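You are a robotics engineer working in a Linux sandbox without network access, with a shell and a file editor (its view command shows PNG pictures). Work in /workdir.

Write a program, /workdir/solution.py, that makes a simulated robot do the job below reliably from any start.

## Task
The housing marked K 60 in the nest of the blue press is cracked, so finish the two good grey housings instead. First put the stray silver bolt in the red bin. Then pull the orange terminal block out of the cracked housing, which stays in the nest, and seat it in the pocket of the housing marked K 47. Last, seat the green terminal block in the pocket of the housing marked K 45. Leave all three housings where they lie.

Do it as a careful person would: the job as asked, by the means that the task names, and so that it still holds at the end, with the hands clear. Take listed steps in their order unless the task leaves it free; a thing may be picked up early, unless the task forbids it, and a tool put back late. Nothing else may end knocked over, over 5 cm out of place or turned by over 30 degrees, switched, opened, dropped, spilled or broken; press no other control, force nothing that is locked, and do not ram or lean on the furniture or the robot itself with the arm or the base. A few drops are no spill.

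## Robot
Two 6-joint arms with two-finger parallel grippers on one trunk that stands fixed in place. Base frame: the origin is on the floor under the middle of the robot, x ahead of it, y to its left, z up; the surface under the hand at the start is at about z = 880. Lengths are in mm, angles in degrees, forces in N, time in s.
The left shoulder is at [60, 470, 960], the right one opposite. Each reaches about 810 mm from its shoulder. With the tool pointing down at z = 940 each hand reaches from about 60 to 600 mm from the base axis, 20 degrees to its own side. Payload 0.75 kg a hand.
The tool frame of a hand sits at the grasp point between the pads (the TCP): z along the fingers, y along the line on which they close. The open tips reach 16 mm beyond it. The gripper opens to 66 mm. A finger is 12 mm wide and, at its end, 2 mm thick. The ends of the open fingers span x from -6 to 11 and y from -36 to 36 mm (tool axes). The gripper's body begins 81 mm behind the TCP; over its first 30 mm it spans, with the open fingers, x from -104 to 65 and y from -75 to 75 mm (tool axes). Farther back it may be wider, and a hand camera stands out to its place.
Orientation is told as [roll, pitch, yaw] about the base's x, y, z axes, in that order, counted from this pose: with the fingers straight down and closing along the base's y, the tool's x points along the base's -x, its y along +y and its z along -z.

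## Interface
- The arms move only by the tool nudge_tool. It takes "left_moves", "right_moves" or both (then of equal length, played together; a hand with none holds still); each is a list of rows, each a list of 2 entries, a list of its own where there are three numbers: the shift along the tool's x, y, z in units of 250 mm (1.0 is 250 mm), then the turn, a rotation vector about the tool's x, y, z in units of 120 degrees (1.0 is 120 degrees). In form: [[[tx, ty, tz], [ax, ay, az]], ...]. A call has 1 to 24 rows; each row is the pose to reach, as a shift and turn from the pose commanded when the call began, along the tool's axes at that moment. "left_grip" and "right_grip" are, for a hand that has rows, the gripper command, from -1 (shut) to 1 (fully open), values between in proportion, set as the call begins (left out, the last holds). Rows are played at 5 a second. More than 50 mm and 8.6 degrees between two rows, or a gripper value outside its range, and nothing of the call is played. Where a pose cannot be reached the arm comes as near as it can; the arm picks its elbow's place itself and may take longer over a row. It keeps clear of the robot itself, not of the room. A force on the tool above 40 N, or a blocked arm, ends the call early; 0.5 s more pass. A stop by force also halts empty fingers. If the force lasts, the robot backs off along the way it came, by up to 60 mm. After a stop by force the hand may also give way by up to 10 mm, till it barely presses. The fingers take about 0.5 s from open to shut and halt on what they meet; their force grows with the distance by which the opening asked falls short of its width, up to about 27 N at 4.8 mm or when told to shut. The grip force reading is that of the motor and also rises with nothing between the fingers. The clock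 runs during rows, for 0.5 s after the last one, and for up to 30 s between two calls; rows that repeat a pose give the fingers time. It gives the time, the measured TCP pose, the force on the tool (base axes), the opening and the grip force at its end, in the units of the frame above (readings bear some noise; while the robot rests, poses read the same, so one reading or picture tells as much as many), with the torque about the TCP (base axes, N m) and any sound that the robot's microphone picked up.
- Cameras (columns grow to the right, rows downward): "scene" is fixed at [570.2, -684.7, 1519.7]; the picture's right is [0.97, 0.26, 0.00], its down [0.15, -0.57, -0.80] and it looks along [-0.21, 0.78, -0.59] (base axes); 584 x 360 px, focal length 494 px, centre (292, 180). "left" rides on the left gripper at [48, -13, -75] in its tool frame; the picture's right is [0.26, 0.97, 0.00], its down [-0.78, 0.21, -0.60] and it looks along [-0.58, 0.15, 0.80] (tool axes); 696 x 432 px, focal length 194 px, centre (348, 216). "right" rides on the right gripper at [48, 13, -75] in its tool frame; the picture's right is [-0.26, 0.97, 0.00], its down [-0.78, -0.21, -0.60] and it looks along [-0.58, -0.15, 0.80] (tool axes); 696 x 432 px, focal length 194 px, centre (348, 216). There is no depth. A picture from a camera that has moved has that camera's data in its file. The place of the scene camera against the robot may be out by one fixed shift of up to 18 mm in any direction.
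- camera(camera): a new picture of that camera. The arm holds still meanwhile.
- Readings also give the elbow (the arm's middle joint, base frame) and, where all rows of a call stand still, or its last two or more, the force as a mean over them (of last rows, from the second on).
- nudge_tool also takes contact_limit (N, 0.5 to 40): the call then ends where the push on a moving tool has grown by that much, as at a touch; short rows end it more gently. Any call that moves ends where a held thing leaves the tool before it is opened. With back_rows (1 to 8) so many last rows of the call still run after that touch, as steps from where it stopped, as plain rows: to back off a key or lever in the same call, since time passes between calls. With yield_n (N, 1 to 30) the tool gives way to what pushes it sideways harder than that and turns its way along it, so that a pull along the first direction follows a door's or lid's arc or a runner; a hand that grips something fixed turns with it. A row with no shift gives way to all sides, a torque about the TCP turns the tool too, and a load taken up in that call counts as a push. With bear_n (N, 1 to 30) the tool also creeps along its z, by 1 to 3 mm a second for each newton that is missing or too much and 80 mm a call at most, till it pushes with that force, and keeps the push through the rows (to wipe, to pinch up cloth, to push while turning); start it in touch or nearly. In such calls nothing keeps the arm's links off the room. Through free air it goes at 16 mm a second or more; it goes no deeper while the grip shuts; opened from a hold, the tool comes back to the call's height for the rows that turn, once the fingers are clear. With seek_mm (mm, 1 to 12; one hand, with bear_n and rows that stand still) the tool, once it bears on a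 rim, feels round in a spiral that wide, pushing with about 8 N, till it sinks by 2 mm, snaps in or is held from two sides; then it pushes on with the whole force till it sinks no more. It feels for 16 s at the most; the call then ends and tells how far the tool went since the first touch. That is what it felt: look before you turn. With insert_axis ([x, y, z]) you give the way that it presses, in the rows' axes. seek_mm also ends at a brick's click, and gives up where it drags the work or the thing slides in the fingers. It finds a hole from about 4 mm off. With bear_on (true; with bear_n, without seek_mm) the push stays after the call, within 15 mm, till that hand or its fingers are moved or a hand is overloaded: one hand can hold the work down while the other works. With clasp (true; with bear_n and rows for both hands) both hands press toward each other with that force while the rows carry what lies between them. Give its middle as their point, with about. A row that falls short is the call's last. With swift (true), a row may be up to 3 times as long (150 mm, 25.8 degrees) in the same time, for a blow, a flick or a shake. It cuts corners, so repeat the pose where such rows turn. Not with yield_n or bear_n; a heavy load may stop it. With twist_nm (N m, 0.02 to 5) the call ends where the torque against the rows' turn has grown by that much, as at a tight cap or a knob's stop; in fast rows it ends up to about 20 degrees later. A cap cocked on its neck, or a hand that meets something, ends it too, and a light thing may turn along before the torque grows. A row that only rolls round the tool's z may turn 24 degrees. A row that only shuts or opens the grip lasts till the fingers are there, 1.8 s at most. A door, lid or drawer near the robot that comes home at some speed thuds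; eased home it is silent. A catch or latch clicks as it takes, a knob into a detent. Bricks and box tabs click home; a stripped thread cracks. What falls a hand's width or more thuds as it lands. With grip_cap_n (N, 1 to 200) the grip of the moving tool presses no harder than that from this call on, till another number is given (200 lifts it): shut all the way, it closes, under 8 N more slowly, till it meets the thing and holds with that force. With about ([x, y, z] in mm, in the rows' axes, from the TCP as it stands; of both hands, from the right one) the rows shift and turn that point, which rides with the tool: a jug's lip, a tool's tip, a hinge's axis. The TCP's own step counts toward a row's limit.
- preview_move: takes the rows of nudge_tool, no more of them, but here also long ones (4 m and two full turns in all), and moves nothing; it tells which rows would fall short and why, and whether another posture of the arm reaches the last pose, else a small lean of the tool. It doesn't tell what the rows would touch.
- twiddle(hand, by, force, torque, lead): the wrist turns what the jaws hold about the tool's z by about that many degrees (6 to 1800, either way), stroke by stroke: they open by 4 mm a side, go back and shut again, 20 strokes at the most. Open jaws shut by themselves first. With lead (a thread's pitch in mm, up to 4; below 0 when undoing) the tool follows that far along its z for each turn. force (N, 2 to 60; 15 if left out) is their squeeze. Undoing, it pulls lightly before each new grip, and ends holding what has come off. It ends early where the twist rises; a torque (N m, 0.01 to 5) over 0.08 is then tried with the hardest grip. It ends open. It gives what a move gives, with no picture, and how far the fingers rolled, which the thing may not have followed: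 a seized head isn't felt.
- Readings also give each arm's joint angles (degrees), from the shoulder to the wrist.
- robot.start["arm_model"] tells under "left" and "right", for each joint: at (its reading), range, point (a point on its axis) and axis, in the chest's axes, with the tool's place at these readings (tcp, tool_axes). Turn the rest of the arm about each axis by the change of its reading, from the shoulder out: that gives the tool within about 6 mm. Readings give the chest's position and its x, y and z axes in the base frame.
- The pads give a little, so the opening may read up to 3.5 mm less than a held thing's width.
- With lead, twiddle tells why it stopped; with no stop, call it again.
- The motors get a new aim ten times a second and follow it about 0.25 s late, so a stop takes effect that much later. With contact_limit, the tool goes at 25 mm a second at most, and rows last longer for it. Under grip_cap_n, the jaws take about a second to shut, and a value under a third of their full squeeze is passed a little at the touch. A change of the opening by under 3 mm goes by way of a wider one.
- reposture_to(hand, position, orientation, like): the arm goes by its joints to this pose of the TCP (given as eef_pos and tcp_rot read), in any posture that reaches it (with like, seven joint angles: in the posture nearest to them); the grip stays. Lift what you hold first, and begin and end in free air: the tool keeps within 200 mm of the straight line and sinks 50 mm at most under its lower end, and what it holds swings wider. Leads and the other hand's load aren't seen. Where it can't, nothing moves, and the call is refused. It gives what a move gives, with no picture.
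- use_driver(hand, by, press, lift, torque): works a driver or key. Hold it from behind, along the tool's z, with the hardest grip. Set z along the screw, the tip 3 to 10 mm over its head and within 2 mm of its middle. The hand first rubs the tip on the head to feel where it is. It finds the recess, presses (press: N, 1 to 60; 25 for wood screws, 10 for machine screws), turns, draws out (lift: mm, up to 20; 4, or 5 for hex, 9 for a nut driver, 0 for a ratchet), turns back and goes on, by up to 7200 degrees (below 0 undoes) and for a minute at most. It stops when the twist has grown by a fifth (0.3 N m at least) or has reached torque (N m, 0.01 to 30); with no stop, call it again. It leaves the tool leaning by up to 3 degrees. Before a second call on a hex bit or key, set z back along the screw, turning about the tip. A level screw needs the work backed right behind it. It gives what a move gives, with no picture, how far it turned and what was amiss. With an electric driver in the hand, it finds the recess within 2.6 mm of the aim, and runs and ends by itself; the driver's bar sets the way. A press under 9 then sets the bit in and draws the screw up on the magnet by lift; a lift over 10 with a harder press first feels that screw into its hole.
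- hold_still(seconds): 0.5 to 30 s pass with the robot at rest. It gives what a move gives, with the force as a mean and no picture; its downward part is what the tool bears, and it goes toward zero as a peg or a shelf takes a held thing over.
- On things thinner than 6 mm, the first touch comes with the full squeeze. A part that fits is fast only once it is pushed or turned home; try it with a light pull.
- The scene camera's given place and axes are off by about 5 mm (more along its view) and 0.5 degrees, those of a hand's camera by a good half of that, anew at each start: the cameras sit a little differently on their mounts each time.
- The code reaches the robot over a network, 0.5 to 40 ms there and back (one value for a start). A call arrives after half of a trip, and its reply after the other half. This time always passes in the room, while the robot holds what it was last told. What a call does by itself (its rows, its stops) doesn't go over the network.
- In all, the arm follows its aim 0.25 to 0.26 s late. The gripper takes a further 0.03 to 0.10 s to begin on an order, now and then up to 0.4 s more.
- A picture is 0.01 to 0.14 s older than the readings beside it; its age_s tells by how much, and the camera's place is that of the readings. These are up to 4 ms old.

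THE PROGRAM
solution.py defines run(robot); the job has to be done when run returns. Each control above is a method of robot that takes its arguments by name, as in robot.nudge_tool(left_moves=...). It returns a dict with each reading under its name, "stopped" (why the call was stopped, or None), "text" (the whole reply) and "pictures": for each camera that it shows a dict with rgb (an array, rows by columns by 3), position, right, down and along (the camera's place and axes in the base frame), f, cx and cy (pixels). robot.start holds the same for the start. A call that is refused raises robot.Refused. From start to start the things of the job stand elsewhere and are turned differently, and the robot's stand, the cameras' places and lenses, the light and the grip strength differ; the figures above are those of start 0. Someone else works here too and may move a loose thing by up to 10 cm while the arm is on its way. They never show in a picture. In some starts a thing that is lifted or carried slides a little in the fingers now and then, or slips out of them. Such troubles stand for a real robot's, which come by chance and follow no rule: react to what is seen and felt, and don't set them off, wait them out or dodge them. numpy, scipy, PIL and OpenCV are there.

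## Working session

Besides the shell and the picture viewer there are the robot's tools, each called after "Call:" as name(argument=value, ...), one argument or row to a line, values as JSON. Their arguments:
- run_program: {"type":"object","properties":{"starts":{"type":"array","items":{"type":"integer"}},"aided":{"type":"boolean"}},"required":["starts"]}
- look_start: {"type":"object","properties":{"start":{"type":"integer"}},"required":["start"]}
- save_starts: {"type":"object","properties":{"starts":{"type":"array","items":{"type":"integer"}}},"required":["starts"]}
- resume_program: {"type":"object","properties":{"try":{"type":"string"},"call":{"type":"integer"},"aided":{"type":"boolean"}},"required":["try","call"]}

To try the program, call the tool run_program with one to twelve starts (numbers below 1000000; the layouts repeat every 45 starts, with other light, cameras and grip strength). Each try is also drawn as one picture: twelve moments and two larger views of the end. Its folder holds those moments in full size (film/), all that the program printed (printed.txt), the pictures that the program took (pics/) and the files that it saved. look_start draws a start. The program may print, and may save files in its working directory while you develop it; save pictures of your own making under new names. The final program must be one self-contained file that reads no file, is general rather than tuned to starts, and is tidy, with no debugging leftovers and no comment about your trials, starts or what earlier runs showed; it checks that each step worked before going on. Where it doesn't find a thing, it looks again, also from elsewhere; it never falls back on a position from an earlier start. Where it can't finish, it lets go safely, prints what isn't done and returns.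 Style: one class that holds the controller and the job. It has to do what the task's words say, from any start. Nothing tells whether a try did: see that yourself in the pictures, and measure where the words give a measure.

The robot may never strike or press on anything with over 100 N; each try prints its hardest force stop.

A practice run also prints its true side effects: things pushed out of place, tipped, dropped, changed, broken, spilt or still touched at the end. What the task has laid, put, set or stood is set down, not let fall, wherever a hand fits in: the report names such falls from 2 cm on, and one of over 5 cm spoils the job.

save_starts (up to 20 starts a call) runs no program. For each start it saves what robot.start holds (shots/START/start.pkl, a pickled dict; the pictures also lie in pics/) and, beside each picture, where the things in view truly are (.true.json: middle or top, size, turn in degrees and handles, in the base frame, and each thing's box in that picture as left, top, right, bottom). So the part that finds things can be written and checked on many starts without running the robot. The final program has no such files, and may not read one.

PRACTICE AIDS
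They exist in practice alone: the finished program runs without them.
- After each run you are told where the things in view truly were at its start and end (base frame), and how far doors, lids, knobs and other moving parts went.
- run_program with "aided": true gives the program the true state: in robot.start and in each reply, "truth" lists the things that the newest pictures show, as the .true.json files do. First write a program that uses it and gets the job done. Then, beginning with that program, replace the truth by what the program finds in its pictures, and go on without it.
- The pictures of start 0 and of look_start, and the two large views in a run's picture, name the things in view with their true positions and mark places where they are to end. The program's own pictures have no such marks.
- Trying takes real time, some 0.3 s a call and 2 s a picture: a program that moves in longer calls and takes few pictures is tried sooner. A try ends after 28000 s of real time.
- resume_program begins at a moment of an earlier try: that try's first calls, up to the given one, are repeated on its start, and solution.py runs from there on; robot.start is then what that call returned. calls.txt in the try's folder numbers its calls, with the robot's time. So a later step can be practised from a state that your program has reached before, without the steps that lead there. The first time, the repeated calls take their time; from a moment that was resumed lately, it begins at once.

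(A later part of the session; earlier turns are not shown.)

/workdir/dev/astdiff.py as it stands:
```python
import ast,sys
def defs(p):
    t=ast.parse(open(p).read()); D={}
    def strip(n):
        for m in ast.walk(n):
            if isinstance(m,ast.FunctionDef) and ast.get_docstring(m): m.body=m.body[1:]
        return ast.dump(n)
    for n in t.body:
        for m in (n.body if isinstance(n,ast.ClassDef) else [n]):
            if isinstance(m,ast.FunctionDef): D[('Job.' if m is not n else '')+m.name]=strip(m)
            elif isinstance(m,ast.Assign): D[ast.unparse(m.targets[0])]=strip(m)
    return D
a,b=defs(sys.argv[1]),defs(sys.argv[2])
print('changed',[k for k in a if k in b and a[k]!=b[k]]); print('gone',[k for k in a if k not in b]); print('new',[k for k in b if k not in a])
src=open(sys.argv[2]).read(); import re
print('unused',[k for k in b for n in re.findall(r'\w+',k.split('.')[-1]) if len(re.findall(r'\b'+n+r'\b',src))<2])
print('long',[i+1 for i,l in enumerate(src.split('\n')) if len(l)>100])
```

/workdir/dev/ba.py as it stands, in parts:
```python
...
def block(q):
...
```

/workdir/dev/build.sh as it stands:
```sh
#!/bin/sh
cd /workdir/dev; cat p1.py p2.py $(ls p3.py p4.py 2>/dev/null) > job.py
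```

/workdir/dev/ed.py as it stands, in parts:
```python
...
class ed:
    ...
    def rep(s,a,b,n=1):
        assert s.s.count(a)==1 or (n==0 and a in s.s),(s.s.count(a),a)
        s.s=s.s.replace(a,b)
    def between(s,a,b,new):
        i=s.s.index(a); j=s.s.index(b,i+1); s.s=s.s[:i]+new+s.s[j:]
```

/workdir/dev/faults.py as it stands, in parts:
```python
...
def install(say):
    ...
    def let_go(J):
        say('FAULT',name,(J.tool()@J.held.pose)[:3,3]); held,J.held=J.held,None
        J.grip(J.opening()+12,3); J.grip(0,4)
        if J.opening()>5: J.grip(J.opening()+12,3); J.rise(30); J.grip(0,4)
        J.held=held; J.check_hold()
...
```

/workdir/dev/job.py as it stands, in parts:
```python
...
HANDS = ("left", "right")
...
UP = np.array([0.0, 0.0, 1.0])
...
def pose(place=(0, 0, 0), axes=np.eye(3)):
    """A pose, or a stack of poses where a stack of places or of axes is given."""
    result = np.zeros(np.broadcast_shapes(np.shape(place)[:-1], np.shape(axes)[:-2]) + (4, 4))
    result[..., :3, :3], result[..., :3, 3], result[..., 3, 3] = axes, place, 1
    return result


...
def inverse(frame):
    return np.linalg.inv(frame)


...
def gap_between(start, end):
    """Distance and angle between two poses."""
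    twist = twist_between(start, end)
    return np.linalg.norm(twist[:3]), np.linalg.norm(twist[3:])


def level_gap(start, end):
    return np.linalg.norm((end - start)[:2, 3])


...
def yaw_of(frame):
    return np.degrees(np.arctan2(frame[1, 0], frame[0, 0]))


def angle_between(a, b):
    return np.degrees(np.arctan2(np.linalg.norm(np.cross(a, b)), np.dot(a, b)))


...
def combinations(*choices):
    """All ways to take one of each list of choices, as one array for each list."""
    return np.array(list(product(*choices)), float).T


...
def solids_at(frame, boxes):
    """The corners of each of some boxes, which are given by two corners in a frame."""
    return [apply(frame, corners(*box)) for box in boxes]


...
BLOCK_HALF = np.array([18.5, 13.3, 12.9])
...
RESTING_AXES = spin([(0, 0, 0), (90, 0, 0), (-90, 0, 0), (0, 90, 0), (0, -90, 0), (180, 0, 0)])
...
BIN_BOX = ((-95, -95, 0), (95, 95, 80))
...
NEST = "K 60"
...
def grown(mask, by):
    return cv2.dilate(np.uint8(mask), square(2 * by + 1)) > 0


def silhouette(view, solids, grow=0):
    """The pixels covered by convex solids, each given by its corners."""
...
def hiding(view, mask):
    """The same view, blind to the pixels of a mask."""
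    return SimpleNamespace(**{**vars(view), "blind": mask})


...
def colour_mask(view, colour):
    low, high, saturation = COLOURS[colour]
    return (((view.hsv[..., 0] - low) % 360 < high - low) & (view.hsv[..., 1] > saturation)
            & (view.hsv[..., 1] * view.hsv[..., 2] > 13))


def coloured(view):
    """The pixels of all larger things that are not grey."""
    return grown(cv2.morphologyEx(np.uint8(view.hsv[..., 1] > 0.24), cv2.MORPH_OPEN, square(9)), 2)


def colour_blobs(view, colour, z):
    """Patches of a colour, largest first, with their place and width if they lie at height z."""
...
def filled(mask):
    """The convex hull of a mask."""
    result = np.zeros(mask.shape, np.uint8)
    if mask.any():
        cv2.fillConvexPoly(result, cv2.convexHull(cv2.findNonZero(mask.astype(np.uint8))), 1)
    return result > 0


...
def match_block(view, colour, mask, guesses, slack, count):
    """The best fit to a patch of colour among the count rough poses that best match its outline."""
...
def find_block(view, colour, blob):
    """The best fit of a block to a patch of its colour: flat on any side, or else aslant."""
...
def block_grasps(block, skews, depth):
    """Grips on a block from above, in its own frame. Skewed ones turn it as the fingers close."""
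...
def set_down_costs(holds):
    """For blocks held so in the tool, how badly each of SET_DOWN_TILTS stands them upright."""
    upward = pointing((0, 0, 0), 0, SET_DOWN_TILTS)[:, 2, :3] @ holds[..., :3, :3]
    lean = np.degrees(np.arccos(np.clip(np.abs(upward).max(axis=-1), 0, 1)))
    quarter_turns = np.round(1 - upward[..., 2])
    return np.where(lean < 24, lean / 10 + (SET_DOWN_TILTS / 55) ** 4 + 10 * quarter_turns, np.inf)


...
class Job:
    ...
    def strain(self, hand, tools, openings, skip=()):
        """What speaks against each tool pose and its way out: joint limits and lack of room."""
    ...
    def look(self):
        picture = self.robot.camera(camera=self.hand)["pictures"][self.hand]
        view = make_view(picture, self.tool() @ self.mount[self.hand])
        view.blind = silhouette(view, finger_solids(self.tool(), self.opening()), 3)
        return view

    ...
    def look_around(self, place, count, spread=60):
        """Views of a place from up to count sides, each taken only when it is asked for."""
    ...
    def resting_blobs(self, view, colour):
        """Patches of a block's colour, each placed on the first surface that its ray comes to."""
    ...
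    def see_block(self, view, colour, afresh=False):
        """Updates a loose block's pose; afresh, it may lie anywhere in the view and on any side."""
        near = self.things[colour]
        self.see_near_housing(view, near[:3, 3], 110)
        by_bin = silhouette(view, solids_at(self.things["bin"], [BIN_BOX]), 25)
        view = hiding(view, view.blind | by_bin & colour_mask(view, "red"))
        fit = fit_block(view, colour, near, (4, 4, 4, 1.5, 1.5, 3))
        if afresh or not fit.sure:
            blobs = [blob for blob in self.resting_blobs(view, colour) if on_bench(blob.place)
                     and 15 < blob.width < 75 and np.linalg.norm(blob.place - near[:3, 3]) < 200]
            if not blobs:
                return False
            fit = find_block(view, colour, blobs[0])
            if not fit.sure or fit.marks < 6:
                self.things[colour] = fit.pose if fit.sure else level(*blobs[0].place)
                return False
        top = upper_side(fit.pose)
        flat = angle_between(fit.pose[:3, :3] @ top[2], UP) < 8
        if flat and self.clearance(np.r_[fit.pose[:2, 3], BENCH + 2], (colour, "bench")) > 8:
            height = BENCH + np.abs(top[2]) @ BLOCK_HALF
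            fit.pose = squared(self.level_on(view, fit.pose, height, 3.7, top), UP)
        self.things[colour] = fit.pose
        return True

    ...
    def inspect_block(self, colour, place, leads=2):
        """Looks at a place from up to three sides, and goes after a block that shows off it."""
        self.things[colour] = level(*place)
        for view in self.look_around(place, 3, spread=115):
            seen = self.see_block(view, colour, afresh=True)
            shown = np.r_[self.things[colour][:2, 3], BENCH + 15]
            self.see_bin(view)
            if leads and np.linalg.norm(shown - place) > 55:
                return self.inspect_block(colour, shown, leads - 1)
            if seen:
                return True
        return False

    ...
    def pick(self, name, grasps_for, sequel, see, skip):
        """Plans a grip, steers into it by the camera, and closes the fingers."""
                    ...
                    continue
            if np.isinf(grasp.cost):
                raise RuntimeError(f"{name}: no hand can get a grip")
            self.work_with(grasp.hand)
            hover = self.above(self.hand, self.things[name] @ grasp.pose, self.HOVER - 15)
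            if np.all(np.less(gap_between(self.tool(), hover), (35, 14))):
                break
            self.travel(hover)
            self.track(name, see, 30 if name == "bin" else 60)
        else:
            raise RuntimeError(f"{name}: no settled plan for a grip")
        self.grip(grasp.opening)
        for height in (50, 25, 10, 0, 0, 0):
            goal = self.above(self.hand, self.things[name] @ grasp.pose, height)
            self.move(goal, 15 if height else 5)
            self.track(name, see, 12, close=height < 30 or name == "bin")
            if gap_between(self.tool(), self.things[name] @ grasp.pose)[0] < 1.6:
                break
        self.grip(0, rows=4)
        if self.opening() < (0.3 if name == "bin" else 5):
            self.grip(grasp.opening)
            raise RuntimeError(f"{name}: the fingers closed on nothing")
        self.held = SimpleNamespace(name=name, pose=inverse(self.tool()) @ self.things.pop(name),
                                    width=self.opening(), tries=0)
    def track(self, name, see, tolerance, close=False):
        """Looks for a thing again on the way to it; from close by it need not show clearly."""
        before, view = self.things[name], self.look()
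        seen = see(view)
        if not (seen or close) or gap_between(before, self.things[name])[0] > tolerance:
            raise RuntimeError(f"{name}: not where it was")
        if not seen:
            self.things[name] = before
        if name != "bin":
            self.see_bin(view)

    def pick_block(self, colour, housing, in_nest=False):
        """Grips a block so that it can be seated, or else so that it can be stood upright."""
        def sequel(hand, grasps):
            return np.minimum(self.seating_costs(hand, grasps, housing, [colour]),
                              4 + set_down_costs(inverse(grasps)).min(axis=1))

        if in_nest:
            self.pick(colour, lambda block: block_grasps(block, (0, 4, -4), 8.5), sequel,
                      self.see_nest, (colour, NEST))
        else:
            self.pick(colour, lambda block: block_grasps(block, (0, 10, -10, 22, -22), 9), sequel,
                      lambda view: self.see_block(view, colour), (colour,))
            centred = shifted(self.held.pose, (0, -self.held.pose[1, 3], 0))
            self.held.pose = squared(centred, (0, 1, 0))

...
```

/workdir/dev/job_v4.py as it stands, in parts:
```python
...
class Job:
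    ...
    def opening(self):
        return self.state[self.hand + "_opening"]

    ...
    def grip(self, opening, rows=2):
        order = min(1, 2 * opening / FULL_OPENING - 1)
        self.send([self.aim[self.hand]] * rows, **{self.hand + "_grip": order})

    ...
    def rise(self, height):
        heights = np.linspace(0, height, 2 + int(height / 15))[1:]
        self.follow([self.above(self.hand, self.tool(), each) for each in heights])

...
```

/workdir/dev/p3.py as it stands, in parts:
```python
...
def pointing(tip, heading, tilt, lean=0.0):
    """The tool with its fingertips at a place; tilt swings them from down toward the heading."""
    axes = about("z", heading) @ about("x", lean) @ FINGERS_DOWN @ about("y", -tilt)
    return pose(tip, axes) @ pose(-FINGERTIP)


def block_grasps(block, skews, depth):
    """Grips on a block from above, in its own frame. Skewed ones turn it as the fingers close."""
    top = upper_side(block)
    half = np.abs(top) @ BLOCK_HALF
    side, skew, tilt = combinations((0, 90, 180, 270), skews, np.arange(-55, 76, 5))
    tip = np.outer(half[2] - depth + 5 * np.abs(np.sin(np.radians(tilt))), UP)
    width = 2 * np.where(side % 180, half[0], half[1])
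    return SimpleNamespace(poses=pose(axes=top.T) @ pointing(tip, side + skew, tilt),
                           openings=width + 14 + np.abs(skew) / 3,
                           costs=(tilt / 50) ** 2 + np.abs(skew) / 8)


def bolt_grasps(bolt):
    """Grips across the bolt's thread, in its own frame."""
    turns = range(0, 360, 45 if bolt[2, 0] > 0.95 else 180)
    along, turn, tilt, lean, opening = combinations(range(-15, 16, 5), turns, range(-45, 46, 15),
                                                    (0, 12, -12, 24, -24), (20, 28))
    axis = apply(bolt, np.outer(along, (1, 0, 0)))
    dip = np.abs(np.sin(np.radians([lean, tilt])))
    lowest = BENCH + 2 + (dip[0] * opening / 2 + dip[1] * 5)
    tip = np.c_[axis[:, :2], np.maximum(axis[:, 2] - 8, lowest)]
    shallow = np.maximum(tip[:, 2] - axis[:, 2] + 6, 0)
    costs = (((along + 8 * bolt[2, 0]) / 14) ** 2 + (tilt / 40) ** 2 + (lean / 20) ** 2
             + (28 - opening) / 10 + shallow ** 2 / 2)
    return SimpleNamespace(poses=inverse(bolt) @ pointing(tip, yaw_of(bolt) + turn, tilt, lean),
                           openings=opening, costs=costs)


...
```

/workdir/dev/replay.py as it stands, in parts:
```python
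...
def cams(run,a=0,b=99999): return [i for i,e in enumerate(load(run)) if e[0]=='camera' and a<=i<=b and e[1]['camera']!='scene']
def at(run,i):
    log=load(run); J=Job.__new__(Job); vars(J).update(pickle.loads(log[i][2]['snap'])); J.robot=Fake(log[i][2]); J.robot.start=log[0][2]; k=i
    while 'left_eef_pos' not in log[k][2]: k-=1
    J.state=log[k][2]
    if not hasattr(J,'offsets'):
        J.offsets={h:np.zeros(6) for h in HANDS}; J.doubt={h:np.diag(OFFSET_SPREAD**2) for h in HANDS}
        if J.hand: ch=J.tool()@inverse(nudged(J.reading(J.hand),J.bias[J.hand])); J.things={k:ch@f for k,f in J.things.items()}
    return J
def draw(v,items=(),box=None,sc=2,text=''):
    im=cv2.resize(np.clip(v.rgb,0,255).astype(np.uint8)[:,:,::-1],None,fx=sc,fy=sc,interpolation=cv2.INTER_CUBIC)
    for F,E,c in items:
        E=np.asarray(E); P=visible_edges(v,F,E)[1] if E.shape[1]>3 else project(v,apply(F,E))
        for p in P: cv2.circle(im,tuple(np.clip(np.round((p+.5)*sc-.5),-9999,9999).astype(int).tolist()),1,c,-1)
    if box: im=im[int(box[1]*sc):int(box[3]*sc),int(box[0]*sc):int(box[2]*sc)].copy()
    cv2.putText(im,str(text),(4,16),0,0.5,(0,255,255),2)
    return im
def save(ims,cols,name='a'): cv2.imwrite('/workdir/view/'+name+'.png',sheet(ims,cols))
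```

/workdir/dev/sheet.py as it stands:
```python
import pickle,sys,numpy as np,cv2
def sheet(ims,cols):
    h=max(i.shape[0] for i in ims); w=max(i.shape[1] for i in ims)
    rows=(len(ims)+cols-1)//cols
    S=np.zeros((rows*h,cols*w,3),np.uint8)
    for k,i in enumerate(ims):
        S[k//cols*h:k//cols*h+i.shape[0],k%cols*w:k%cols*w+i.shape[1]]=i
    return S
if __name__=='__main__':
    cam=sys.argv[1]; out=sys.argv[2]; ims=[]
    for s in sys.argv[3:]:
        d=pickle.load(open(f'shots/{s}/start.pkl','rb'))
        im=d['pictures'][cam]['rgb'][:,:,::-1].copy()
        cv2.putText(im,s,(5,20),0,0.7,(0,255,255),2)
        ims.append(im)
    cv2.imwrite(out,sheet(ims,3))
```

```bash
cd /workdir/dev; cat replay.py; cat t42.py; cat sm tr; ls ../runs | grep 029; ./sm 029_start154 | tail -30
```

```text
"""J=at('014_start8',call) restores the Job as it was at a camera call; J.look() gives that view."""
from job import *
import job,pickle,functools,glob
from sheet import sheet
np.set_printoptions(suppress=True,linewidth=220,precision=2)
@functools.lru_cache(3)
def load(run): return pickle.load(open(glob.glob(f'/workdir/runs/{run}')[0]+'/log.pkl','rb'))
import __main__
class Refused(Exception): pass
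__main__.Refused=Refused
class Fake:
    class Refused(Exception): pass
    def __init__(s,o): s.o=o
    def camera(s,camera):
        return {'pictures':{k:{**p,'rgb':cv2.imdecode(p['rgb'],1)} for k,p in s.o['pictures'].items()}}
def cams(run,a=0,b=99999): return [i for i,e in enumerate(load(run)) if e[0]=='camera' and a<=i<=b and e[1]['camera']!='scene']
def at(run,i):
    log=load(run); J=Job.__new__(Job); vars(J).update(pickle.loads(log[i][2]['snap'])); J.robot=Fake(log[i][2]); J.robot.start=log[0][2]; k=i
    while 'left_eef_pos' not in log[k][2]: k-=1
    J.state=log[k][2]
    if not hasattr(J,'offsets'):
        J.offsets={h:np.zeros(6) for h in HANDS}; J.doubt={h:np.diag(OFFSET_SPREAD**2) for h in HANDS}
        if J.hand: ch=J.tool()@inverse(nudged(J.reading(J.hand),J.bias[J.hand])); J.things={k:ch@f for k,f in J.things.items()}
    return J
def draw(v,items=(),box=None,sc=2,text=''):
    im=cv2.resize(np.clip(v.rgb,0,255).astype(np.uint8)[:,:,::-1],None,fx=sc,fy=sc,interpolation=cv2.INTER_CUBIC)
    for F,E,c in items:
        E=np.asarray(E); P=visible_edges(v,F,E)[1] if E.shape[1]>3 else project(v,apply(F,E))
        for p in P: cv2.circle(im,tuple(np.clip(np.round((p+.5)*sc-.5),-9999,9999).astype(int).tolist()),1,c,-1)
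    if box: im=im[int(box[1]*sc):int(box[3]*sc),int(box[0]*sc):int(box[2]*sc)].copy()
    cv2.putText(im,str(text),(4,16),0,0.5,(0,255,255),2)
    return im
def save(ims,cols,name='a'): cv2.imwrite('/workdir/view/'+name+'.png',sheet(ims,cols))
from replay import *
import sys
ims=[]
for a in sys.argv[1:]:
    run,i=a.split(':'); J=at(run,int(i)); v=J.look()
    ims.append(draw(v,[],(140,20,560,340),1,a))
save(ims,3)
#!/bin/sh
# sm RUN : outline of a run
grep "TRUE\|XX\|!!\|> s[el][ti]\|> p[ui]\|> ins\|cpu\|Error" /workdir/runs/$1/trace.txt | sed 's/  */ /g' | cut -c1-90
#!/bin/sh
# tr RUN FROMCALL TOCALL
awk -v a=$2 -v b=$3 '$1>=a && $1<=b' /workdir/runs/$1/trace.txt | grep -v "see_bin\|see_housing True\|,bin)\|${4:-zzzz}" | sed 's/  */ /g' | cut -c1-170
029_start138
029_start140
029_start142
029_start144
029_start145
029_start154
029_start157
029_start160
 1 TRUE terminal block [656 175 893 84 0]
 1 TRUE switch housing [ 430 -231 892 -90 0]
 18 > pick bolt (bolt) t=41
 40 TRUE bolt [308 -38 892 -88 60]
 40 > pull_orange t=74
 44 > pick orange (orange,K 60) t=83
 63 > set_down [ 59.9 -470. 960.1] t=101
 66 XX travel orange: slipped out of the fingers
 69 TRUE terminal block [657 -27 937 -89 35]
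 76 > pick orange (orange) t=125
 76 XX pick orange: no hand can get a grip
 84 > pick orange (orange) t=141
 84 XX pick orange: no hand can get a grip
 95 > pick orange (orange) t=167
 95 XX pick orange: no hand can get a grip
107 > pick orange (orange) t=200
107 XX pick orange: no hand can get a grip
116 > pick orange (orange) t=223
116 XX pick orange: no hand can get a grip
124 > pick orange (orange) t=239
124 XX pick orange: no hand can get a grip
197 XX find_loose_block the orange block is not to be seen
211 > pick orange (orange) t=467
211 XX pick orange: no hand can get a grip
220 > pick orange (orange) t=492
220 XX pick orange: no hand can get a grip
231 > pick orange (orange) t=517
231 XX pick orange: no hand can get a grip
305 XX find_loose_block the orange block is not to be seen
306 cpu 50 
```

```bash
cd /workdir/dev; cat > t43.py <<'E'
from replay import *
import sys
run=sys.argv[1]; i=cams(run,0,int(sys.argv[2]))[-1]
J=at(run,i); v=J.look(); print(i,J.see_block(v,'orange',True))
B=J.things['orange']; print(B); print(inverse(J.things[NEST])@B)
print(J.things['bin'][:3,3])
for skip in [('orange',),('orange','bin'),('orange','bin',NEST),('orange','bin',NEST,'press')]:
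  for depth in (9,6):
    g=block_grasps(B,(0,10,-10,22,-22),depth)
    for hand in HANDS:
        c=J.strain(hand,B@g.poses,g.openings,skip)
        ok=np.isfinite(c)
        sd=set_down_costs(inverse(g.poses[ok])).min(axis=1) if ok.any() else []
        print(skip,depth,hand,ok.sum(),np.isfinite(sd).sum(),c.min())
E
python t43.py 029_start154 76; python t43.py 029_start154 107
```

```text
76 True
[[  0.01   0.92   0.39 672.03]
 [ -1.     0.     0.01 -44.82]
 [  0.01  -0.39   0.92 930.77]
 [  0.     0.     0.     1.  ]]
[[ 1.    0.07 -0.01 -2.56]
 [-0.06  0.92  0.38  8.39]
 [ 0.03 -0.37  0.93  0.49]
 [ 0.    0.    0.    1.  ]]
[315.54 -31.56 880.  ]
('orange',) 9 left 0 0 inf
('orange',) 9 right 0 0 inf
('orange',) 6 left 0 0 inf
('orange',) 6 right 0 0 inf
('orange', 'bin') 9 left 0 0 inf
('orange', 'bin') 9 right 0 0 inf
('orange', 'bin') 6 left 0 0 inf
('orange', 'bin') 6 right 0 0 inf
('orange', 'bin', 'K 60') 9 left 0 0 inf
('orange', 'bin', 'K 60') 9 right 0 0 inf
('orange', 'bin', 'K 60') 6 left 0 0 inf
('orange', 'bin', 'K 60') 6 right 0 0 inf
('orange', 'bin', 'K 60', 'press') 9 left 0 0 inf
('orange', 'bin', 'K 60', 'press') 9 right 1 1 1.9230335913415182
('orange', 'bin', 'K 60', 'press') 6 left 0 0 inf
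('orange', 'bin', 'K 60', 'press') 6 right 1 1 2.6135095294017496
107 True
[[  0.03   0.83   0.56 666.64]
 [ -1.     0.01   0.03 -44.59]
 [  0.02  -0.56   0.83 929.63]
 [  0.     0.     0.     1.  ]]
[[ 1.    0.02  0.   -2.9 ]
 [-0.02  0.84  0.55  2.27]
 [ 0.01 -0.55  0.84 -0.7 ]
 [ 0.    0.    0.    1.  ]]
[315.54 -31.56 880.  ]
('orange',) 9 left 0 0 inf
('orange',) 9 right 0 0 inf
('orange',) 6 left 0 0 inf
('orange',) 6 right 0 0 inf
('orange', 'bin') 9 left 0 0 inf
('orange', 'bin') 9 right 0 0 inf
('orange', 'bin') 6 left 0 0 inf
('orange', 'bin') 6 right 0 0 inf
('orange', 'bin', 'K 60') 9 left 0 0 inf
('orange', 'bin', 'K 60') 9 right 0 0 inf
('orange', 'bin', 'K 60') 6 left 0 0 inf
('orange', 'bin', 'K 60') 6 right 0 0 inf
('orange', 'bin', 'K 60', 'press') 9 left 0 0 inf
('orange', 'bin', 'K 60', 'press') 9 right 0 0 inf
('orange', 'bin', 'K 60', 'press') 6 left 0 0 inf
('orange', 'bin', 'K 60', 'press') 6 right 0 0 inf
```

```bash
cd /workdir/dev; cat ed.py; PYTHONPATH=. python - <<'E'
from ed import ed
with ed('p3.py') as e:
    e.between('def block_grasps(block, skews, depth):','def bolt_grasps(bolt):','''def block_grasps(block, skews, depth):
    """Grips over a block's upper sides, in its own frame. Skewed ones turn it as they close."""
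    tops = RESTING_AXES[RESTING_AXES[:, 2] @ block[2, :3] > 0.25]
    which, side, skew, tilt = combinations(range(len(tops)), (0, 90, 180, 270), skews,
                                           range(-55, 76, 5))
    top = tops[np.int32(which)]
    half = (np.abs(top) @ BLOCK_HALF).T
    tip = np.outer(half[2] - depth + 5 * np.abs(np.sin(np.radians(tilt))), UP)
    width = 2 * np.where(side % 180, half[0], half[1])
    return SimpleNamespace(poses=pose(axes=inverse(top)) @ pointing(tip, side + skew, tilt),
                           openings=width + 14 + np.abs(skew) / 3,
                           costs=(tilt / 50) ** 2 + np.abs(skew) / 8)


''')
E
sh build.sh; sed -n '/^def block_grasps/,/^def bolt_grasps/p' p3.py; python t43.py 029_start154 76; python t43.py 029_start154 107
```

```text
"""tiny edit helper: with ed('p4.py') as e: e.rep(a,b); e.between(a,b,new)"""
class ed:
    def __init__(s,f): s.f='/workdir/dev/'+f; s.s=open(s.f).read()
    def __enter__(s): return s
    def __exit__(s,t,*a):
        if t is None: open(s.f,'w').write(s.s)
    def rep(s,a,b,n=1):
        assert s.s.count(a)==1 or (n==0 and a in s.s),(s.s.count(a),a)
        s.s=s.s.replace(a,b)
    def between(s,a,b,new):
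        i=s.s.index(a); j=s.s.index(b,i+1); s.s=s.s[:i]+new+s.s[j:]
def block_grasps(block, skews, depth):
    """Grips over a block's upper sides, in its own frame. Skewed ones turn it as they close."""
    tops = RESTING_AXES[RESTING_AXES[:, 2] @ block[2, :3] > 0.25]
    which, side, skew, tilt = combinations(range(len(tops)), (0, 90, 180, 270), skews,
                                           range(-55, 76, 5))
    top = tops[np.int32(which)]
    half = (np.abs(top) @ BLOCK_HALF).T
    tip = np.outer(half[2] - depth + 5 * np.abs(np.sin(np.radians(tilt))), UP)
    width = 2 * np.where(side % 180, half[0], half[1])
    return SimpleNamespace(poses=pose(axes=inverse(top)) @ pointing(tip, side + skew, tilt),
                           openings=width + 14 + np.abs(skew) / 3,
                           costs=(tilt / 50) ** 2 + np.abs(skew) / 8)


def bolt_grasps(bolt):
76 True
[[  0.01   0.92   0.39 672.03]
 [ -1.     0.     0.01 -44.82]
 [  0.01  -0.39   0.92 930.77]
 [  0.     0.     0.     1.  ]]
[[ 1.    0.07 -0.01 -2.56]
 [-0.06  0.92  0.38  8.39]
 [ 0.03 -0.37  0.93  0.49]
 [ 0.    0.    0.    1.  ]]
[315.54 -31.56 880.  ]
('orange',) 9 left 0 0 inf
('orange',) 9 right 0 0 inf
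('orange',) 6 left 0 0 inf
('orange',) 6 right 0 0 inf
('orange', 'bin') 9 left 0 0 inf
('orange', 'bin') 9 right 0 0 inf
('orange', 'bin') 6 left 0 0 inf
('orange', 'bin') 6 right 0 0 inf
('orange', 'bin', 'K 60') 9 left 0 0 inf
('orange', 'bin', 'K 60') 9 right 11 11 1.4647006382317034
('orange', 'bin', 'K 60') 6 left 0 0 inf
('orange', 'bin', 'K 60') 6 right 14 14 1.026261709772749
('orange', 'bin', 'K 60', 'press') 9 left 0 0 inf
('orange', 'bin', 'K 60', 'press') 9 right 84 84 0.0
('orange', 'bin', 'K 60', 'press') 6 left 1 1 10.452511078694505
('orange', 'bin', 'K 60', 'press') 6 right 86 86 0.0
107 True
[[  0.03   0.83   0.56 666.64]
 [ -1.     0.01   0.03 -44.59]
 [  0.02  -0.56   0.83 929.63]
 [  0.     0.     0.     1.  ]]
[[ 1.    0.02  0.   -2.9 ]
 [-0.02  0.84  0.55  2.27]
 [ 0.01 -0.55  0.84 -0.7 ]
 [ 0.    0.    0.    1.  ]]
[315.54 -31.56 880.  ]
('orange',) 9 left 0 0 inf
('orange',) 9 right 0 0 inf
('orange',) 6 left 0 0 inf
('orange',) 6 right 0 0 inf
('orange', 'bin') 9 left 0 0 inf
('orange', 'bin') 9 right 0 0 inf
('orange', 'bin') 6 left 0 0 inf
('orange', 'bin') 6 right 0 0 inf
('orange', 'bin', 'K 60') 9 left 0 0 inf
('orange', 'bin', 'K 60') 9 right 13 13 0.30854405226990755
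('orange', 'bin', 'K 60') 6 left 0 0 inf
('orange', 'bin', 'K 60') 6 right 20 20 0.08184786508761664
('orange', 'bin', 'K 60', 'press') 9 left 3 3 6.26560260822239
('orange', 'bin', 'K 60', 'press') 9 right 89 89 0.0
('orange', 'bin', 'K 60', 'press') 6 left 7 7 5.046424021829393
('orange', 'bin', 'K 60', 'press') 6 right 95 95 0.0
```

```bash
cd /workdir/dev; ./sm 029_start140 | head -70; ./tr 029_start140 66 100
```

```text
 1 TRUE bolt [ 424 -260 899 -118 64]
 1 TRUE terminal block [532 0 893 -26 0]
 1 TRUE switch housing [ 327 100 892 -174 0]
 16 > pick bolt (bolt) t=36
 38 TRUE bolt [ 287 -91 892 -117 60]
 38 > pull_orange t=69
 41 > pick orange (orange,K 60) t=74
 56 > insert K 47 t=91
 59 XX travel orange: slipped out of the fingers
 63 TRUE terminal block [220 -62 897 -75 180]
 67 > pick orange (orange) t=115
 73 XX pick orange: not where it was
 76 > pick orange (orange) t=140
 78 XX pick orange: not where it was
 93 > pick orange (orange) t=184
102 XX pick orange: not where it was
109 > pick orange (orange) t=232
124 TRUE bolt [ 255 -73 892 -100 60]
124 TRUE red reject bin [254 -66 920 107 0]
124 TRUE terminal block [184 -64 897 -58 180]
124 XX pick orange: not where it was
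127 > pick orange (orange) t=278
129 XX pick orange: not where it was
131 > pick orange (orange) t=287
133 XX pick orange: not where it was
135 > pick orange (orange) t=296
140 XX pick orange: not where it was
143 > pick orange (orange) t=309
150 XX pick orange: not where it was
155 > pick orange (orange) t=343
162 XX pick orange: not where it was
169 > pick orange (orange) t=383
178 XX pick orange: not where it was
183 > pick orange (orange) t=426
188 XX pick orange: not where it was
193 > pick orange (orange) t=457
198 XX pick orange: not where it was
203 > pick orange (orange) t=488
217 > set_down [ 59.9 -470.1 960. ] t=506
226 TRUE terminal block [ 328 -240 893 -4 90]
226 > pick orange (orange) t=528
240 > set_down [ 59.9 -470.1 960. ] t=546
248 TRUE terminal block [ 326 -240 893 1 0]
248 > pick orange (orange) t=563
262 > insert K 47 t=578
282 TRUE terminal block [ 419 -309 901 -90 0]
283 cpu 98 
 66 travel <239 -70 1011.2 y-0 t165> err [ 1.6 -0.8 -0.7] q [ 60 32 61 15 92 -119]
 67 find_block -> {pose=<222 -69 902.7 y-77 t175> share=0.68 count=71 marks=19.16 cover=1.00 score=1.92 sure=True}
 67 see_block True <222 -69 902.7 y-77 t175> [0.63 66 17]
 67 > pick orange (orange) t=115
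 67 ranked_grasps ('orange',) {hand=right pose=<0 -7 -19.9 y90 t15> opening=51.00 cost=17.00}
 67 ranked_grasps ('orange', 'bin') {hand=right pose=<-0 13 -16.6 y-90 t45> opening=51.00 cost=14.98}
 69 travel <245 -65 1002.0 y-167 t161> err [ 1. 0.3 -0.2] q [59 38 55 17 98 48]
 70 find_block -> {pose=<219 -66 902.6 y103 t166> share=0.65 count=73 marks=38.47 cover=0.94 score=2.15 sure=True}
 70 see_block True <219 -66 902.6 y103 t166> [0.74 63 21]
 70 ranked_grasps ('orange',) {hand=right pose=<-0 5 -21.8 y90 t30> opening=51.00 cost=16.33}
 70 ranked_grasps ('orange', 'bin') {hand=right pose=<0 -9 -20.9 y-90 t45> opening=51.00 cost=14.99}
 72 travel <254 -72 1003.2 y22 t142> err [ 1.6 0.9 -1.3] q [ 51 42 54 34 103 -143]
 73 find_block -> {pose=<239 -71 920.6 y-84 t30> share=0.80 count=8 marks=0.00 cover=1.00 score=1.80 sure=True}
 73 see_block False <239 -71 920.6 y-84 t30> [0.77 10 0]
 73 XX pick orange: not where it was
 73 > seat orange K 47 t=132
 73 > find_loose_block orange t=132
 75 travel <240 -68 1011.0 y-120 t180> err [ 1.1 -0.4 1.2] q [66 28 66 2 84 7]
 76 find_block -> {pose=<223 -72 907.9 y-80 t163> share=0.58 count=63 marks=33.29 cover=0.97 score=2.02 sure=True}
 76 see_block True <223 -72 907.9 y-80 t163> [0.62 61 30]
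 76 > pick orange (orange) t=140
 76 ranked_grasps ('orange',) {hand=right pose=<2 -9 -19.2 y100 t25> opening=54.33 cost=17.92}
 76 ranked_grasps ('orange', 'bin') {hand=right pose=<9 0 -20.9 y-0 t45> opening=40.60 cost=14.97}
 77 travel <237 -61 1008.4 y178 t164> err [0.9 0.5 0.5] q [ 64 40 49 8 104 67]
 78 find_block -> {pose=<218 -59 938.5 y20 t90> share=1.00 count=19 marks=0.00 cover=0.98 score=1.90 sure=True}
 78 see_block False <218 -59 938.5 y20 t90> [0.68 48 6]
 78 XX pick orange: not where it was
 78 > seat orange K 47 t=145
 78 > find_loose_block orange t=145
 79 travel <219 -56 1014.5 y-105 t180> err [ 0.5 -0.9 -0.5] q [69 28 65 2 85 -5]
 80 see_block False <218 -59 938.5 y0 t0> [0.26 5 -1]
 81 travel <227 -56 1014.8 y15 t165> err [ 0.2 -0.4 0.3] q [ 63 36 54 14 98 -130]
 82 find_block -> {pose=<219 -69 897.0 y-76 t176> share=0.55 count=68 marks=32.00 cover=0.95 score=1.95 sure=False}
 82 see_block False <221 -68 894.0 y0 t0> [0.50 63 23]
 84 travel <214 -51 1014.8 y120 t165> err [ 0.4 0.3 -0.9] q [ 75 36 53 -9 99 134]
 85 find_block -> {pose=<218 -54 932.6 y101 t94> share=1.00 count=1 marks=0.00 cover=1.00 score=1.92 sure=True}
 85 see_block False <218 -54 932.6 y101 t94> [0.52 44 1]
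 85 > park t=165
 87 travel <313 -470 1126.0 y180 t180> err [1. 1.9 0.8] q [ 1 -7 85 2 100 1]
 88 > park t=173
 90 travel <223 -66 1011.0 y-105 t180> err [-0.6 -1. -0. ] q [68 27 68 3 84 -6]
 91 see_block False <223 -69 894.0 y0 t0> [0.20 13 -8]
 92 travel <240 -69 1011.2 y-0 t165> err [ 0.7 -0.4 -0.3] q [ 60 32 60 15 93 -119]
 93 find_block -> {pose=<221 -69 901.6 y-77 t176> share=0.63 count=64 marks=16.81 cover=1.00 score=1.83 sure=True}
 93 see_block True <221 -69 901.6 y-77 t176> [0.64 65 15]
 93 > pick orange (orange) t=184
 93 ranked_grasps ('orange',) {hand=right pose=<0 -7 -19.9 y90 t15> opening=51.00 cost=17.04}
 93 ranked_grasps ('orange', 'bin') {hand=right pose=<-0 13 -16.6 y-90 t45> opening=51.00 cost=14.98}
 95 travel <244 -65 1000.9 y-167 t161> err [ 1.3 -0.2 -0.3] q [59 38 55 17 98 47]
 96 find_block -> {pose=<221 -73 904.4 y-74 t157> share=0.80 count=69 marks=27.92 cover=0.96 score=2.14 sure=True}
 96 see_block True <221 -73 904.4 y-74 t157> [0.58 63 32]
 96 ranked_grasps ('orange',) {hand=right pose=<11 -4 -19.6 y-22 t55> opening=47.93 cost=22.96}
 96 ranked_grasps ('orange', 'bin') {hand=right pose=<-0 9 -20.9 y90 t45> opening=51.00 cost=15.00}
 97 travel <250 -91 1005.9 y-66 t141> err [ 0.6 0.6 -0.8] q [ 46 25 80 42 80 -81]
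 98 find_block -> {pose=<226 -80 910.4 y105 t173> share=0.65 count=43 marks=21.94 cover=0.95 score=1.89 sure=True}
 98 see_block True <226 -80 910.4 y105 t173> [0.51 54 18]
 98 ranked_grasps ('orange',) {hand=left pose=<-0 7 -19.9 y-90 t15> opening=51.00 cost=17.43}
 98 ranked_grasps ('orange', 'bin') {hand=right pose=<-9 0 -20.9 y-180 t45> opening=40.60 cost=14.75}
 98 > park t=200
 99 travel <313 -470 1126.0 y180 t180> err [ 1.5 0.3 -0.4] q [ 0 -7 85 2 100 1]
```

```bash
cd /workdir/dev; cat > t44.py <<'E'
from replay import *
import sys
run=sys.argv[1]; colour=sys.argv[2]; ims=[]
for i in map(int,sys.argv[3:]):
    J=at(run,i); v=J.look()
    b=[b for b in colour_blobs(v,colour,897)]
    if not b: continue
    c=np.argwhere(b[0].mask).mean(0)[::-1]
    box=(max(0,c[0]-50),max(0,c[1]-50),max(0,c[0]-50)+100,max(0,c[1]-50)+100)
    ims.append(draw(v,[],box,3,i))
    red=colour_mask(v,'red'); o=b[0].mask
    print(i,'block',np.median(v.rgb[o],axis=0),'red',np.median(v.rgb[red&grown(o,10)],axis=0) if (red&grown(o,10)).any() else None)
save(ims,4)
E
python t44.py 029_start140 orange 67 70 73 76 78 80 82 85 91 93 96 98
```

```text
67 block [150.31  68.05  38.95] red [119.83  46.78  45.44]
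70 block [158.44  86.85  59.06] red [114.19  49.51  46.9 ]
73 block [150.37  54.29  23.9 ] red [119.71  38.21  36.38]
76 block [176.77 106.26  78.74] red [124.95  62.62  60.72]
78 block [157.47  81.94  51.53] red [122.19  46.46  43.93]
80 block [153.51  77.97  52.3 ] red [114.15  46.49  43.59]
82 block [149.35  62.32  37.  ] red [116.59  41.87  40.  ]
85 block [144.34  68.74  40.08] red [143.32  49.54  47.28]
91 block [171.85  92.04  63.83] red [147.44  60.12  58.28]
93 block [148.59  68.63  40.44] red [119.07  46.75  45.49]
96 block [160.46  86.95  58.28] red [114.21  49.03  46.25]
98 block [139.8   53.78  30.27] red [119.83  43.02  42.61]
```

View /workdir/view/a.png

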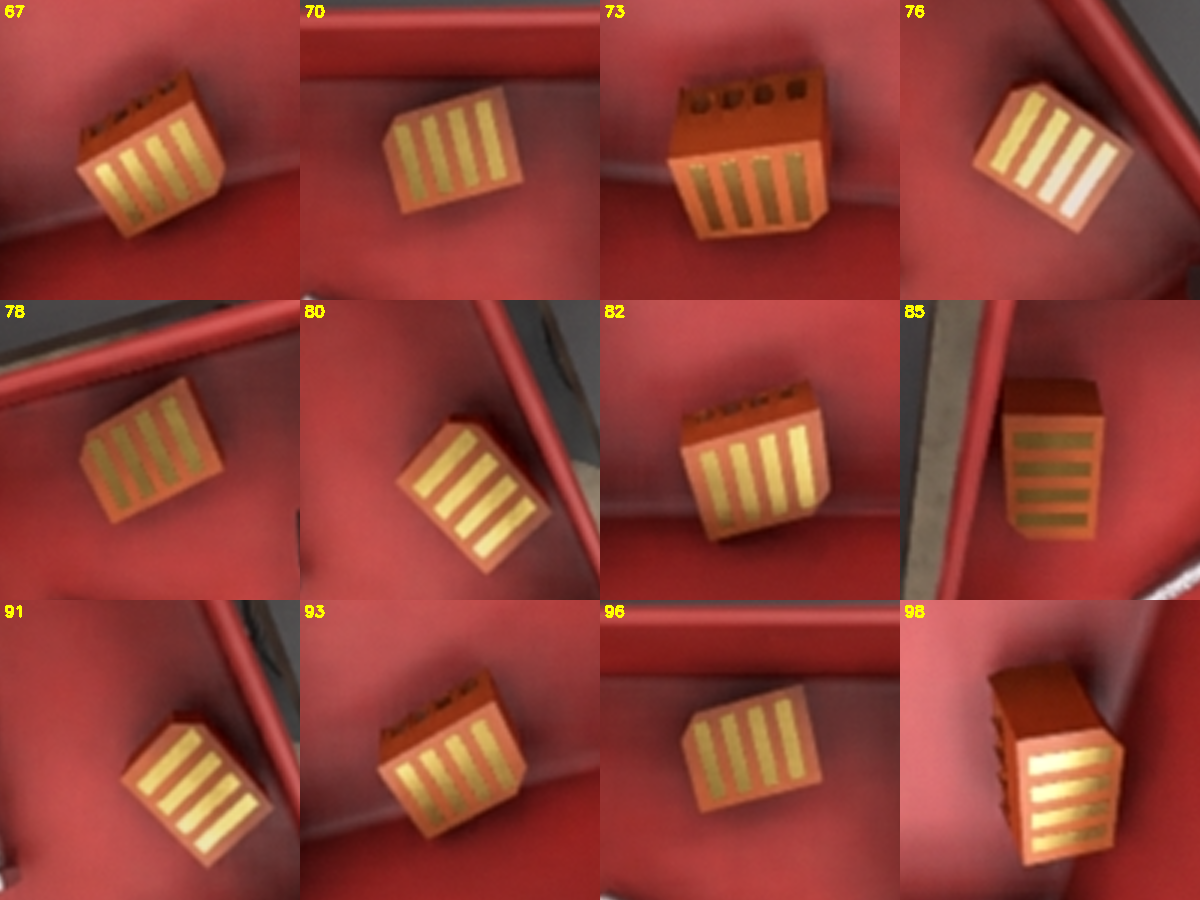

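```bash
cd /workdir/dev; cp job.py job_v5a.py; PYTHONPATH=. python - <<'E'
from ed import ed
with ed('p2.py') as e:
    e.rep('''def coloured(view):''','''def without_red(view):
    """The same view with what is red turned grey, so that orange stands out against it."""
    red, green, blue = cv2.split(view.rgb)
    bleached = np.minimum(red, green + 3.3 * np.maximum(green - blue - 1, 0))
    red = np.where(grown(colour_mask(view, "red"), 1), bleached, red)
    return SimpleNamespace(**{**vars(view), "rgb": cv2.merge([red, green, blue])})


def coloured(view):''')
with ed('p4.py') as e:
    e.rep('''        by_bin = silhouette(view, solids_at(self.things["bin"], [BIN_BOX]), 25)
        view = hiding(view, view.blind | by_bin & colour_mask(view, "red"))
''','''        view = without_red(view)
''')
E
sh build.sh; cat > t45.py <<'E'
from replay import *
import sys,job
run=sys.argv[1]; colour=sys.argv[2]; ims=[]
fb=job.find_block; last=[None]
def f(*a): last[0]=fb(*a); return last[0]
job.find_block=f
for i in cams(run,int(sys.argv[3]),int(sys.argv[4])):
    J=at(run,i); v=J.look(); last[0]=None
    if colour not in J.things: continue
    ok=J.see_block(v,colour,True); B=J.things[colour]; F=last[0]
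    print(i,ok,B[:3,3].round(),round(yaw_of(B)),round(angle_between(B[:3,2],UP)),F and (round(F.share,2),F.count,round(F.marks),round(F.cover,2)), J.see_block(v,colour))
E
python t45.py 029_start140 orange 64 135 | sed 's/np.float64//g;s/np.int64//g'
```

```text
65 False [222. -70. 895.] 0 0 None False
67 True [220. -68. 899.] -78 175 ((0.7), (89), 21, (0.96)) True
70 True [221. -67. 904.] -76 174 ((0.77), (92), 29, (0.93)) True
73 True [219. -68. 898.] -78 103 ((0.6), (84), 7, (0.95)) True
76 True [222. -67. 898.] -76 177 ((0.85), (94), 25, (0.97)) True
78 True [223. -70. 898.] -76 167 ((0.76), (97), 17, (0.97)) True
80 False [218. -59. 939.] 0 0 None False
82 True [220. -69. 900.] -76 176 ((0.72), (93), 30, (0.96)) True
85 False [220. -66. 902.] 103 86 ((0.77), (67), 1, (0.95)) True
91 False [223. -69. 894.] 0 0 None False
93 True [220. -68. 899.] -78 175 ((0.71), (90), 22, (0.96)) True
96 True [222. -68. 903.] -76 175 ((0.78), (93), 30, (0.95)) True
98 True [218. -68. 897.] -75 178 ((0.64), (81), 22, (0.94)) True
102 True [228. -56. 899.] -73 175 ((0.85), (98), 9, (0.94)) True
107 False [229. -58. 933.] 0 0 None False
109 True [220. -69. 899.] -77 176 ((0.71), (91), 31, (0.97)) True
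112 True [221. -67. 904.] -76 173 ((0.76), (91), 25, (0.92)) True
115 False [216. -68. 895.] -76 176 ((0.67), (85), 2, (0.96)) True
118 True [219. -68. 904.] 104 174 ((0.73), (99), 27, (0.93)) True
121 True [222. -68. 899.] -75 172 ((0.77), (98), 26, (0.97)) True
124 True [184. -68. 898.] 119 180 ((0.75), (86), 20, (0.92)) True
127 True [186. -68. 897.] 120 176 ((0.79), (100), 35, (0.93)) True
129 True [187. -69. 901.] -59 172 ((0.73), (98), 13, (0.93)) True
131 True [187. -68. 899.] -60 172 ((0.91), (101), 32, (0.98)) True
133 True [184. -70. 902.] 121 176 ((0.73), (98), 14, (0.91)) True
135 True [187. -68. 898.] -60 173 ((0.92), (102), 30, (0.96)) True
```

```bash
cd /workdir/dev; cat > t46.py <<'E'
from replay import *
import sys
run=sys.argv[1]; colour=sys.argv[2]; ims=[]
for i in map(int,sys.argv[3:]):
    J=at(run,i); v=J.look()
    b=J.resting_blobs(v,colour)
    print(i,[(x.place.round(),round(x.width)) for x in b[:4]])
    o=filled(b[0].mask); h=v.hsv[grown(o,6)]
    print(np.histogram(((h[:,0]+20)%360)-20,np.arange(-4,50,3))[0])
E
python t46.py 029_start140 orange 76 80 91 107
```

```text
76 [(array([222., -66., 894.]), 22)]
[  0 555 730 170 135 162 198 133 223 141 115  85  77  72  85  87  88]
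80 [(array([223., -80., 894.]), 14), (array([219., -47., 894.]), 11), (array([209., -59., 894.]), 5), (array([239., -70., 894.]), 5)]
[  1 414 173  79  60  85  94  82  96  54  52  49  49  55  92  91  21]
91 [(array([230., -82., 894.]), 12), (array([219., -46., 894.]), 11), (array([209., -63., 894.]), 7), (array([212., -75., 894.]), 5)]
[  0 251 114  56  45  55  70  36  54  23  36  10  34  12  34  49  13]
107 [(array([222., -80., 894.]), 14), (array([218., -47., 894.]), 11), (array([237., -66., 894.]), 7), (array([207., -60., 894.]), 5)]
[  0 388 229  71  72  94 113 114  80  67  58  51  58  69  99  99   1]
```

```bash
cd /workdir/dev; PYTHONPATH=. python - <<'E'
from ed import ed
with ed('p4.py') as e:
    e.rep('''            fit = find_block(view, colour, blobs[0])
            if not fit.sure or fit.marks < 6:
''','''            fit = find_block(view, colour, blobs[0])
            if fit.marks < 6 and not afresh:
                fit = match_block(view, colour, blobs[0].mask, near[None], (10, 10, 10, 3, 3, 5), 1)
            if not fit.sure or fit.marks < 6 and afresh:
''')
    e.rep('''        """Updates a loose block's pose; afresh, it may lie anywhere in the view and on any side."""
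''','''        """Updates a loose block's pose; afresh, its markings must tell on which side it lies."""
''')
    e.rep('''        for view in self.look_around(place, 3, spread=115):
            seen = self.see_block(view, colour, afresh=True)
''','''        for earlier, view in enumerate(self.look_around(place, 3, spread=115)):
            seen = self.see_block(view, colour, afresh=True)
            if earlier and not seen:
                seen = self.see_block(view, colour)
''')
    e.rep('''            self.track(name, see, 30 if name == "bin" else 60)''','''            self.track(name, see, (30 if name == "bin" else 60, 180))''')
    e.rep('''            self.track(name, see, 12, close=''','''            self.track(name, see, (12, 20), close=''')
    e.rep('''        if not (seen or close) or gap_between(before, self.things[name])[0] > tolerance:
            raise RuntimeError(f"{name}: not where it was")
''','''        distance, angle = gap_between(before, self.things[name])
        if distance > tolerance[0] or (angle > tolerance[1] if seen else not close):
            raise RuntimeError(f"{name}: not where it was")
''')
    e.rep('''        if in_nest:
            self.pick(colour, lambda block: block_grasps(block, (0, 4, -4), 8.5), sequel,
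                      self.see_nest, (colour, NEST))
        else:
            self.pick(colour, lambda block: block_grasps(block, (0, 10, -10, 22, -22), 9), sequel,
                      lambda view: self.see_block(view, colour), (colour,))
''','''        lodged = level_gap(self.things[colour], self.things[NEST]) < 20
        skip = (colour, NEST) if lodged else (colour,)
        if in_nest:
            self.pick(colour, lambda block: block_grasps(block, (0, 4, -4), 8.5), sequel,
                      self.see_nest, skip)
        else:
            self.pick(colour, lambda block: block_grasps(block, (0, 10, -10, 22, -22), 9), sequel,
                      lambda view: self.see_block(view, colour), skip)
''')
E
sh build.sh; python astdiff.py job_v4.py job.py; cat same.py; ./sm 029_start142 | head -20; ./sm 029_start160 | head -20
```

```text
changed ['block_grasps', 'Job.see_block', 'Job.inspect_block', 'Job.pick', 'Job.track', 'Job.pick_block']
gone []
new ['without_red', 'Job.resting_blobs']
unused ['Job.__init__']
long []
"""same.py RUN... : replay whole logs through job.py and compare the calls"""
import sys,pickle,numpy as np,cv2,job,time
class Diff(BaseException): pass
def unpack(o):
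    for p in o.get('pictures',{}).values():
        if p['rgb'].ndim<3: p['rgb']=cv2.imdecode(p['rgb'],1)
    return o
class Fake:
    class Refused(Exception): pass
    def __init__(s,L): s.L=L; s.i=0; s.start=unpack(L[0][2]); s.worst=0
    def __getattr__(s,n):
        def f(**kw):
            s.i+=1; m,k,o=s.L[s.i]
            if m!=n or k.keys()!=kw.keys(): raise Diff(s.i,m,n)
            for a in k:
                if isinstance(k[a],str): continue
                if np.shape(k[a])!=np.shape(kw[a]): raise Diff(s.i,'shape')
                s.worst=max(s.worst,np.abs(np.subtract(k[a],kw[a])).max()*250)
                if s.worst>1: raise Diff(s.i,s.worst)
            return unpack(o)
        return f
for r in sys.argv[1:]:
    F=Fake(pickle.load(open(f'/workdir/runs/{r}/log.pkl','rb'))); t=time.time()
    try: job.run(F); print(r,'same',F.i,len(F.L)-1,'worst %.2g'%F.worst,'%.0fs'%(time.time()-t))
    except Diff as d: print(r,'DIFF',d)
 1 TRUE bolt [ 424 -210 899 -118 64]
 1 TRUE terminal block [532 263 893 -34 0]
 1 TRUE switch housing [ 430 -281 892 -90 0]
 14 > pick green (green) t=39
 26 > insert K 45 t=50
 29 XX travel green: slipped out of the fingers
 32 TRUE terminal block [ 401 -86 897 -172 90]
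 53 > pick green (green) t=122
 55 XX pick green: not where it was
156 XX find_loose_block the green block is not to be seen
254 XX find_loose_block the green block is not to be seen
255 cpu 80 
 1 TRUE bolt [ 424 -160 899 -118 64]
 1 TRUE terminal block [535 96 893 98 0]
 1 TRUE switch housing [ 430 -231 892 -90 0]
 18 > pick bolt (bolt) t=43
 31 !! nudge_tool ['stopped in row 9 (right hand): the held thing left the tool; the comma
 32 XX bin_bolt bolt: slipped out of the fingers
 35 TRUE bolt [ 395 -176 886 -155 119]
 40 > pick bolt (bolt) t=76
 62 TRUE bolt [ 337 -3 890 -176 119]
 62 > pull_orange t=110
 66 > pick orange (orange,K 60) t=119
 81 > set_down [ 60.2 -469.9 959.8] t=136
 84 XX travel orange: slipped out of the fingers
 87 TRUE terminal block [768 0 923 -86 90]
165 XX find_loose_block the orange block is not to be seen
242 XX find_loose_block the orange block is not to be seen
320 XX find_loose_block the orange block is not to be seen
321 cpu 27 
```

```bash
cd /workdir/dev; PYTHONPATH=. python - <<'E'
from ed import ed
with ed('faults.py') as e:
    e.rep('''J.grip(J.opening()+12,3); J.grip(0,4)
        if''','''J.grip(J.opening()+12,3); J.rise(25); J.grip(0,4)
        if''')
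E
cat > faults.txt <<'E'
145 orange dist 42 skip=green,bolt
154 orange dist 52 skip=green,bolt
160 orange dist 64 skip=green,bolt
140 orange bin 0 20 125 skip=green,bolt
142 green bin 30 0 125 skip=bolt,orange
183 orange K_47 8 5 30 skip=green
188 green K_45 5 -7 30 skip=bolt,orange
190 green K_45 35 10 45 skip=bolt,orange
197 bolt K_47 0 0 30 skip=green,orange
199 bolt K_47 45 10 35 skip=green,orange
E
cat ../solution.py; cat resume.txt
```

```text
import sys; sys.path.insert(0,'/workdir/dev')
from tracer import run
014_start8 173 survey bin_bolt pull_orange orange
```

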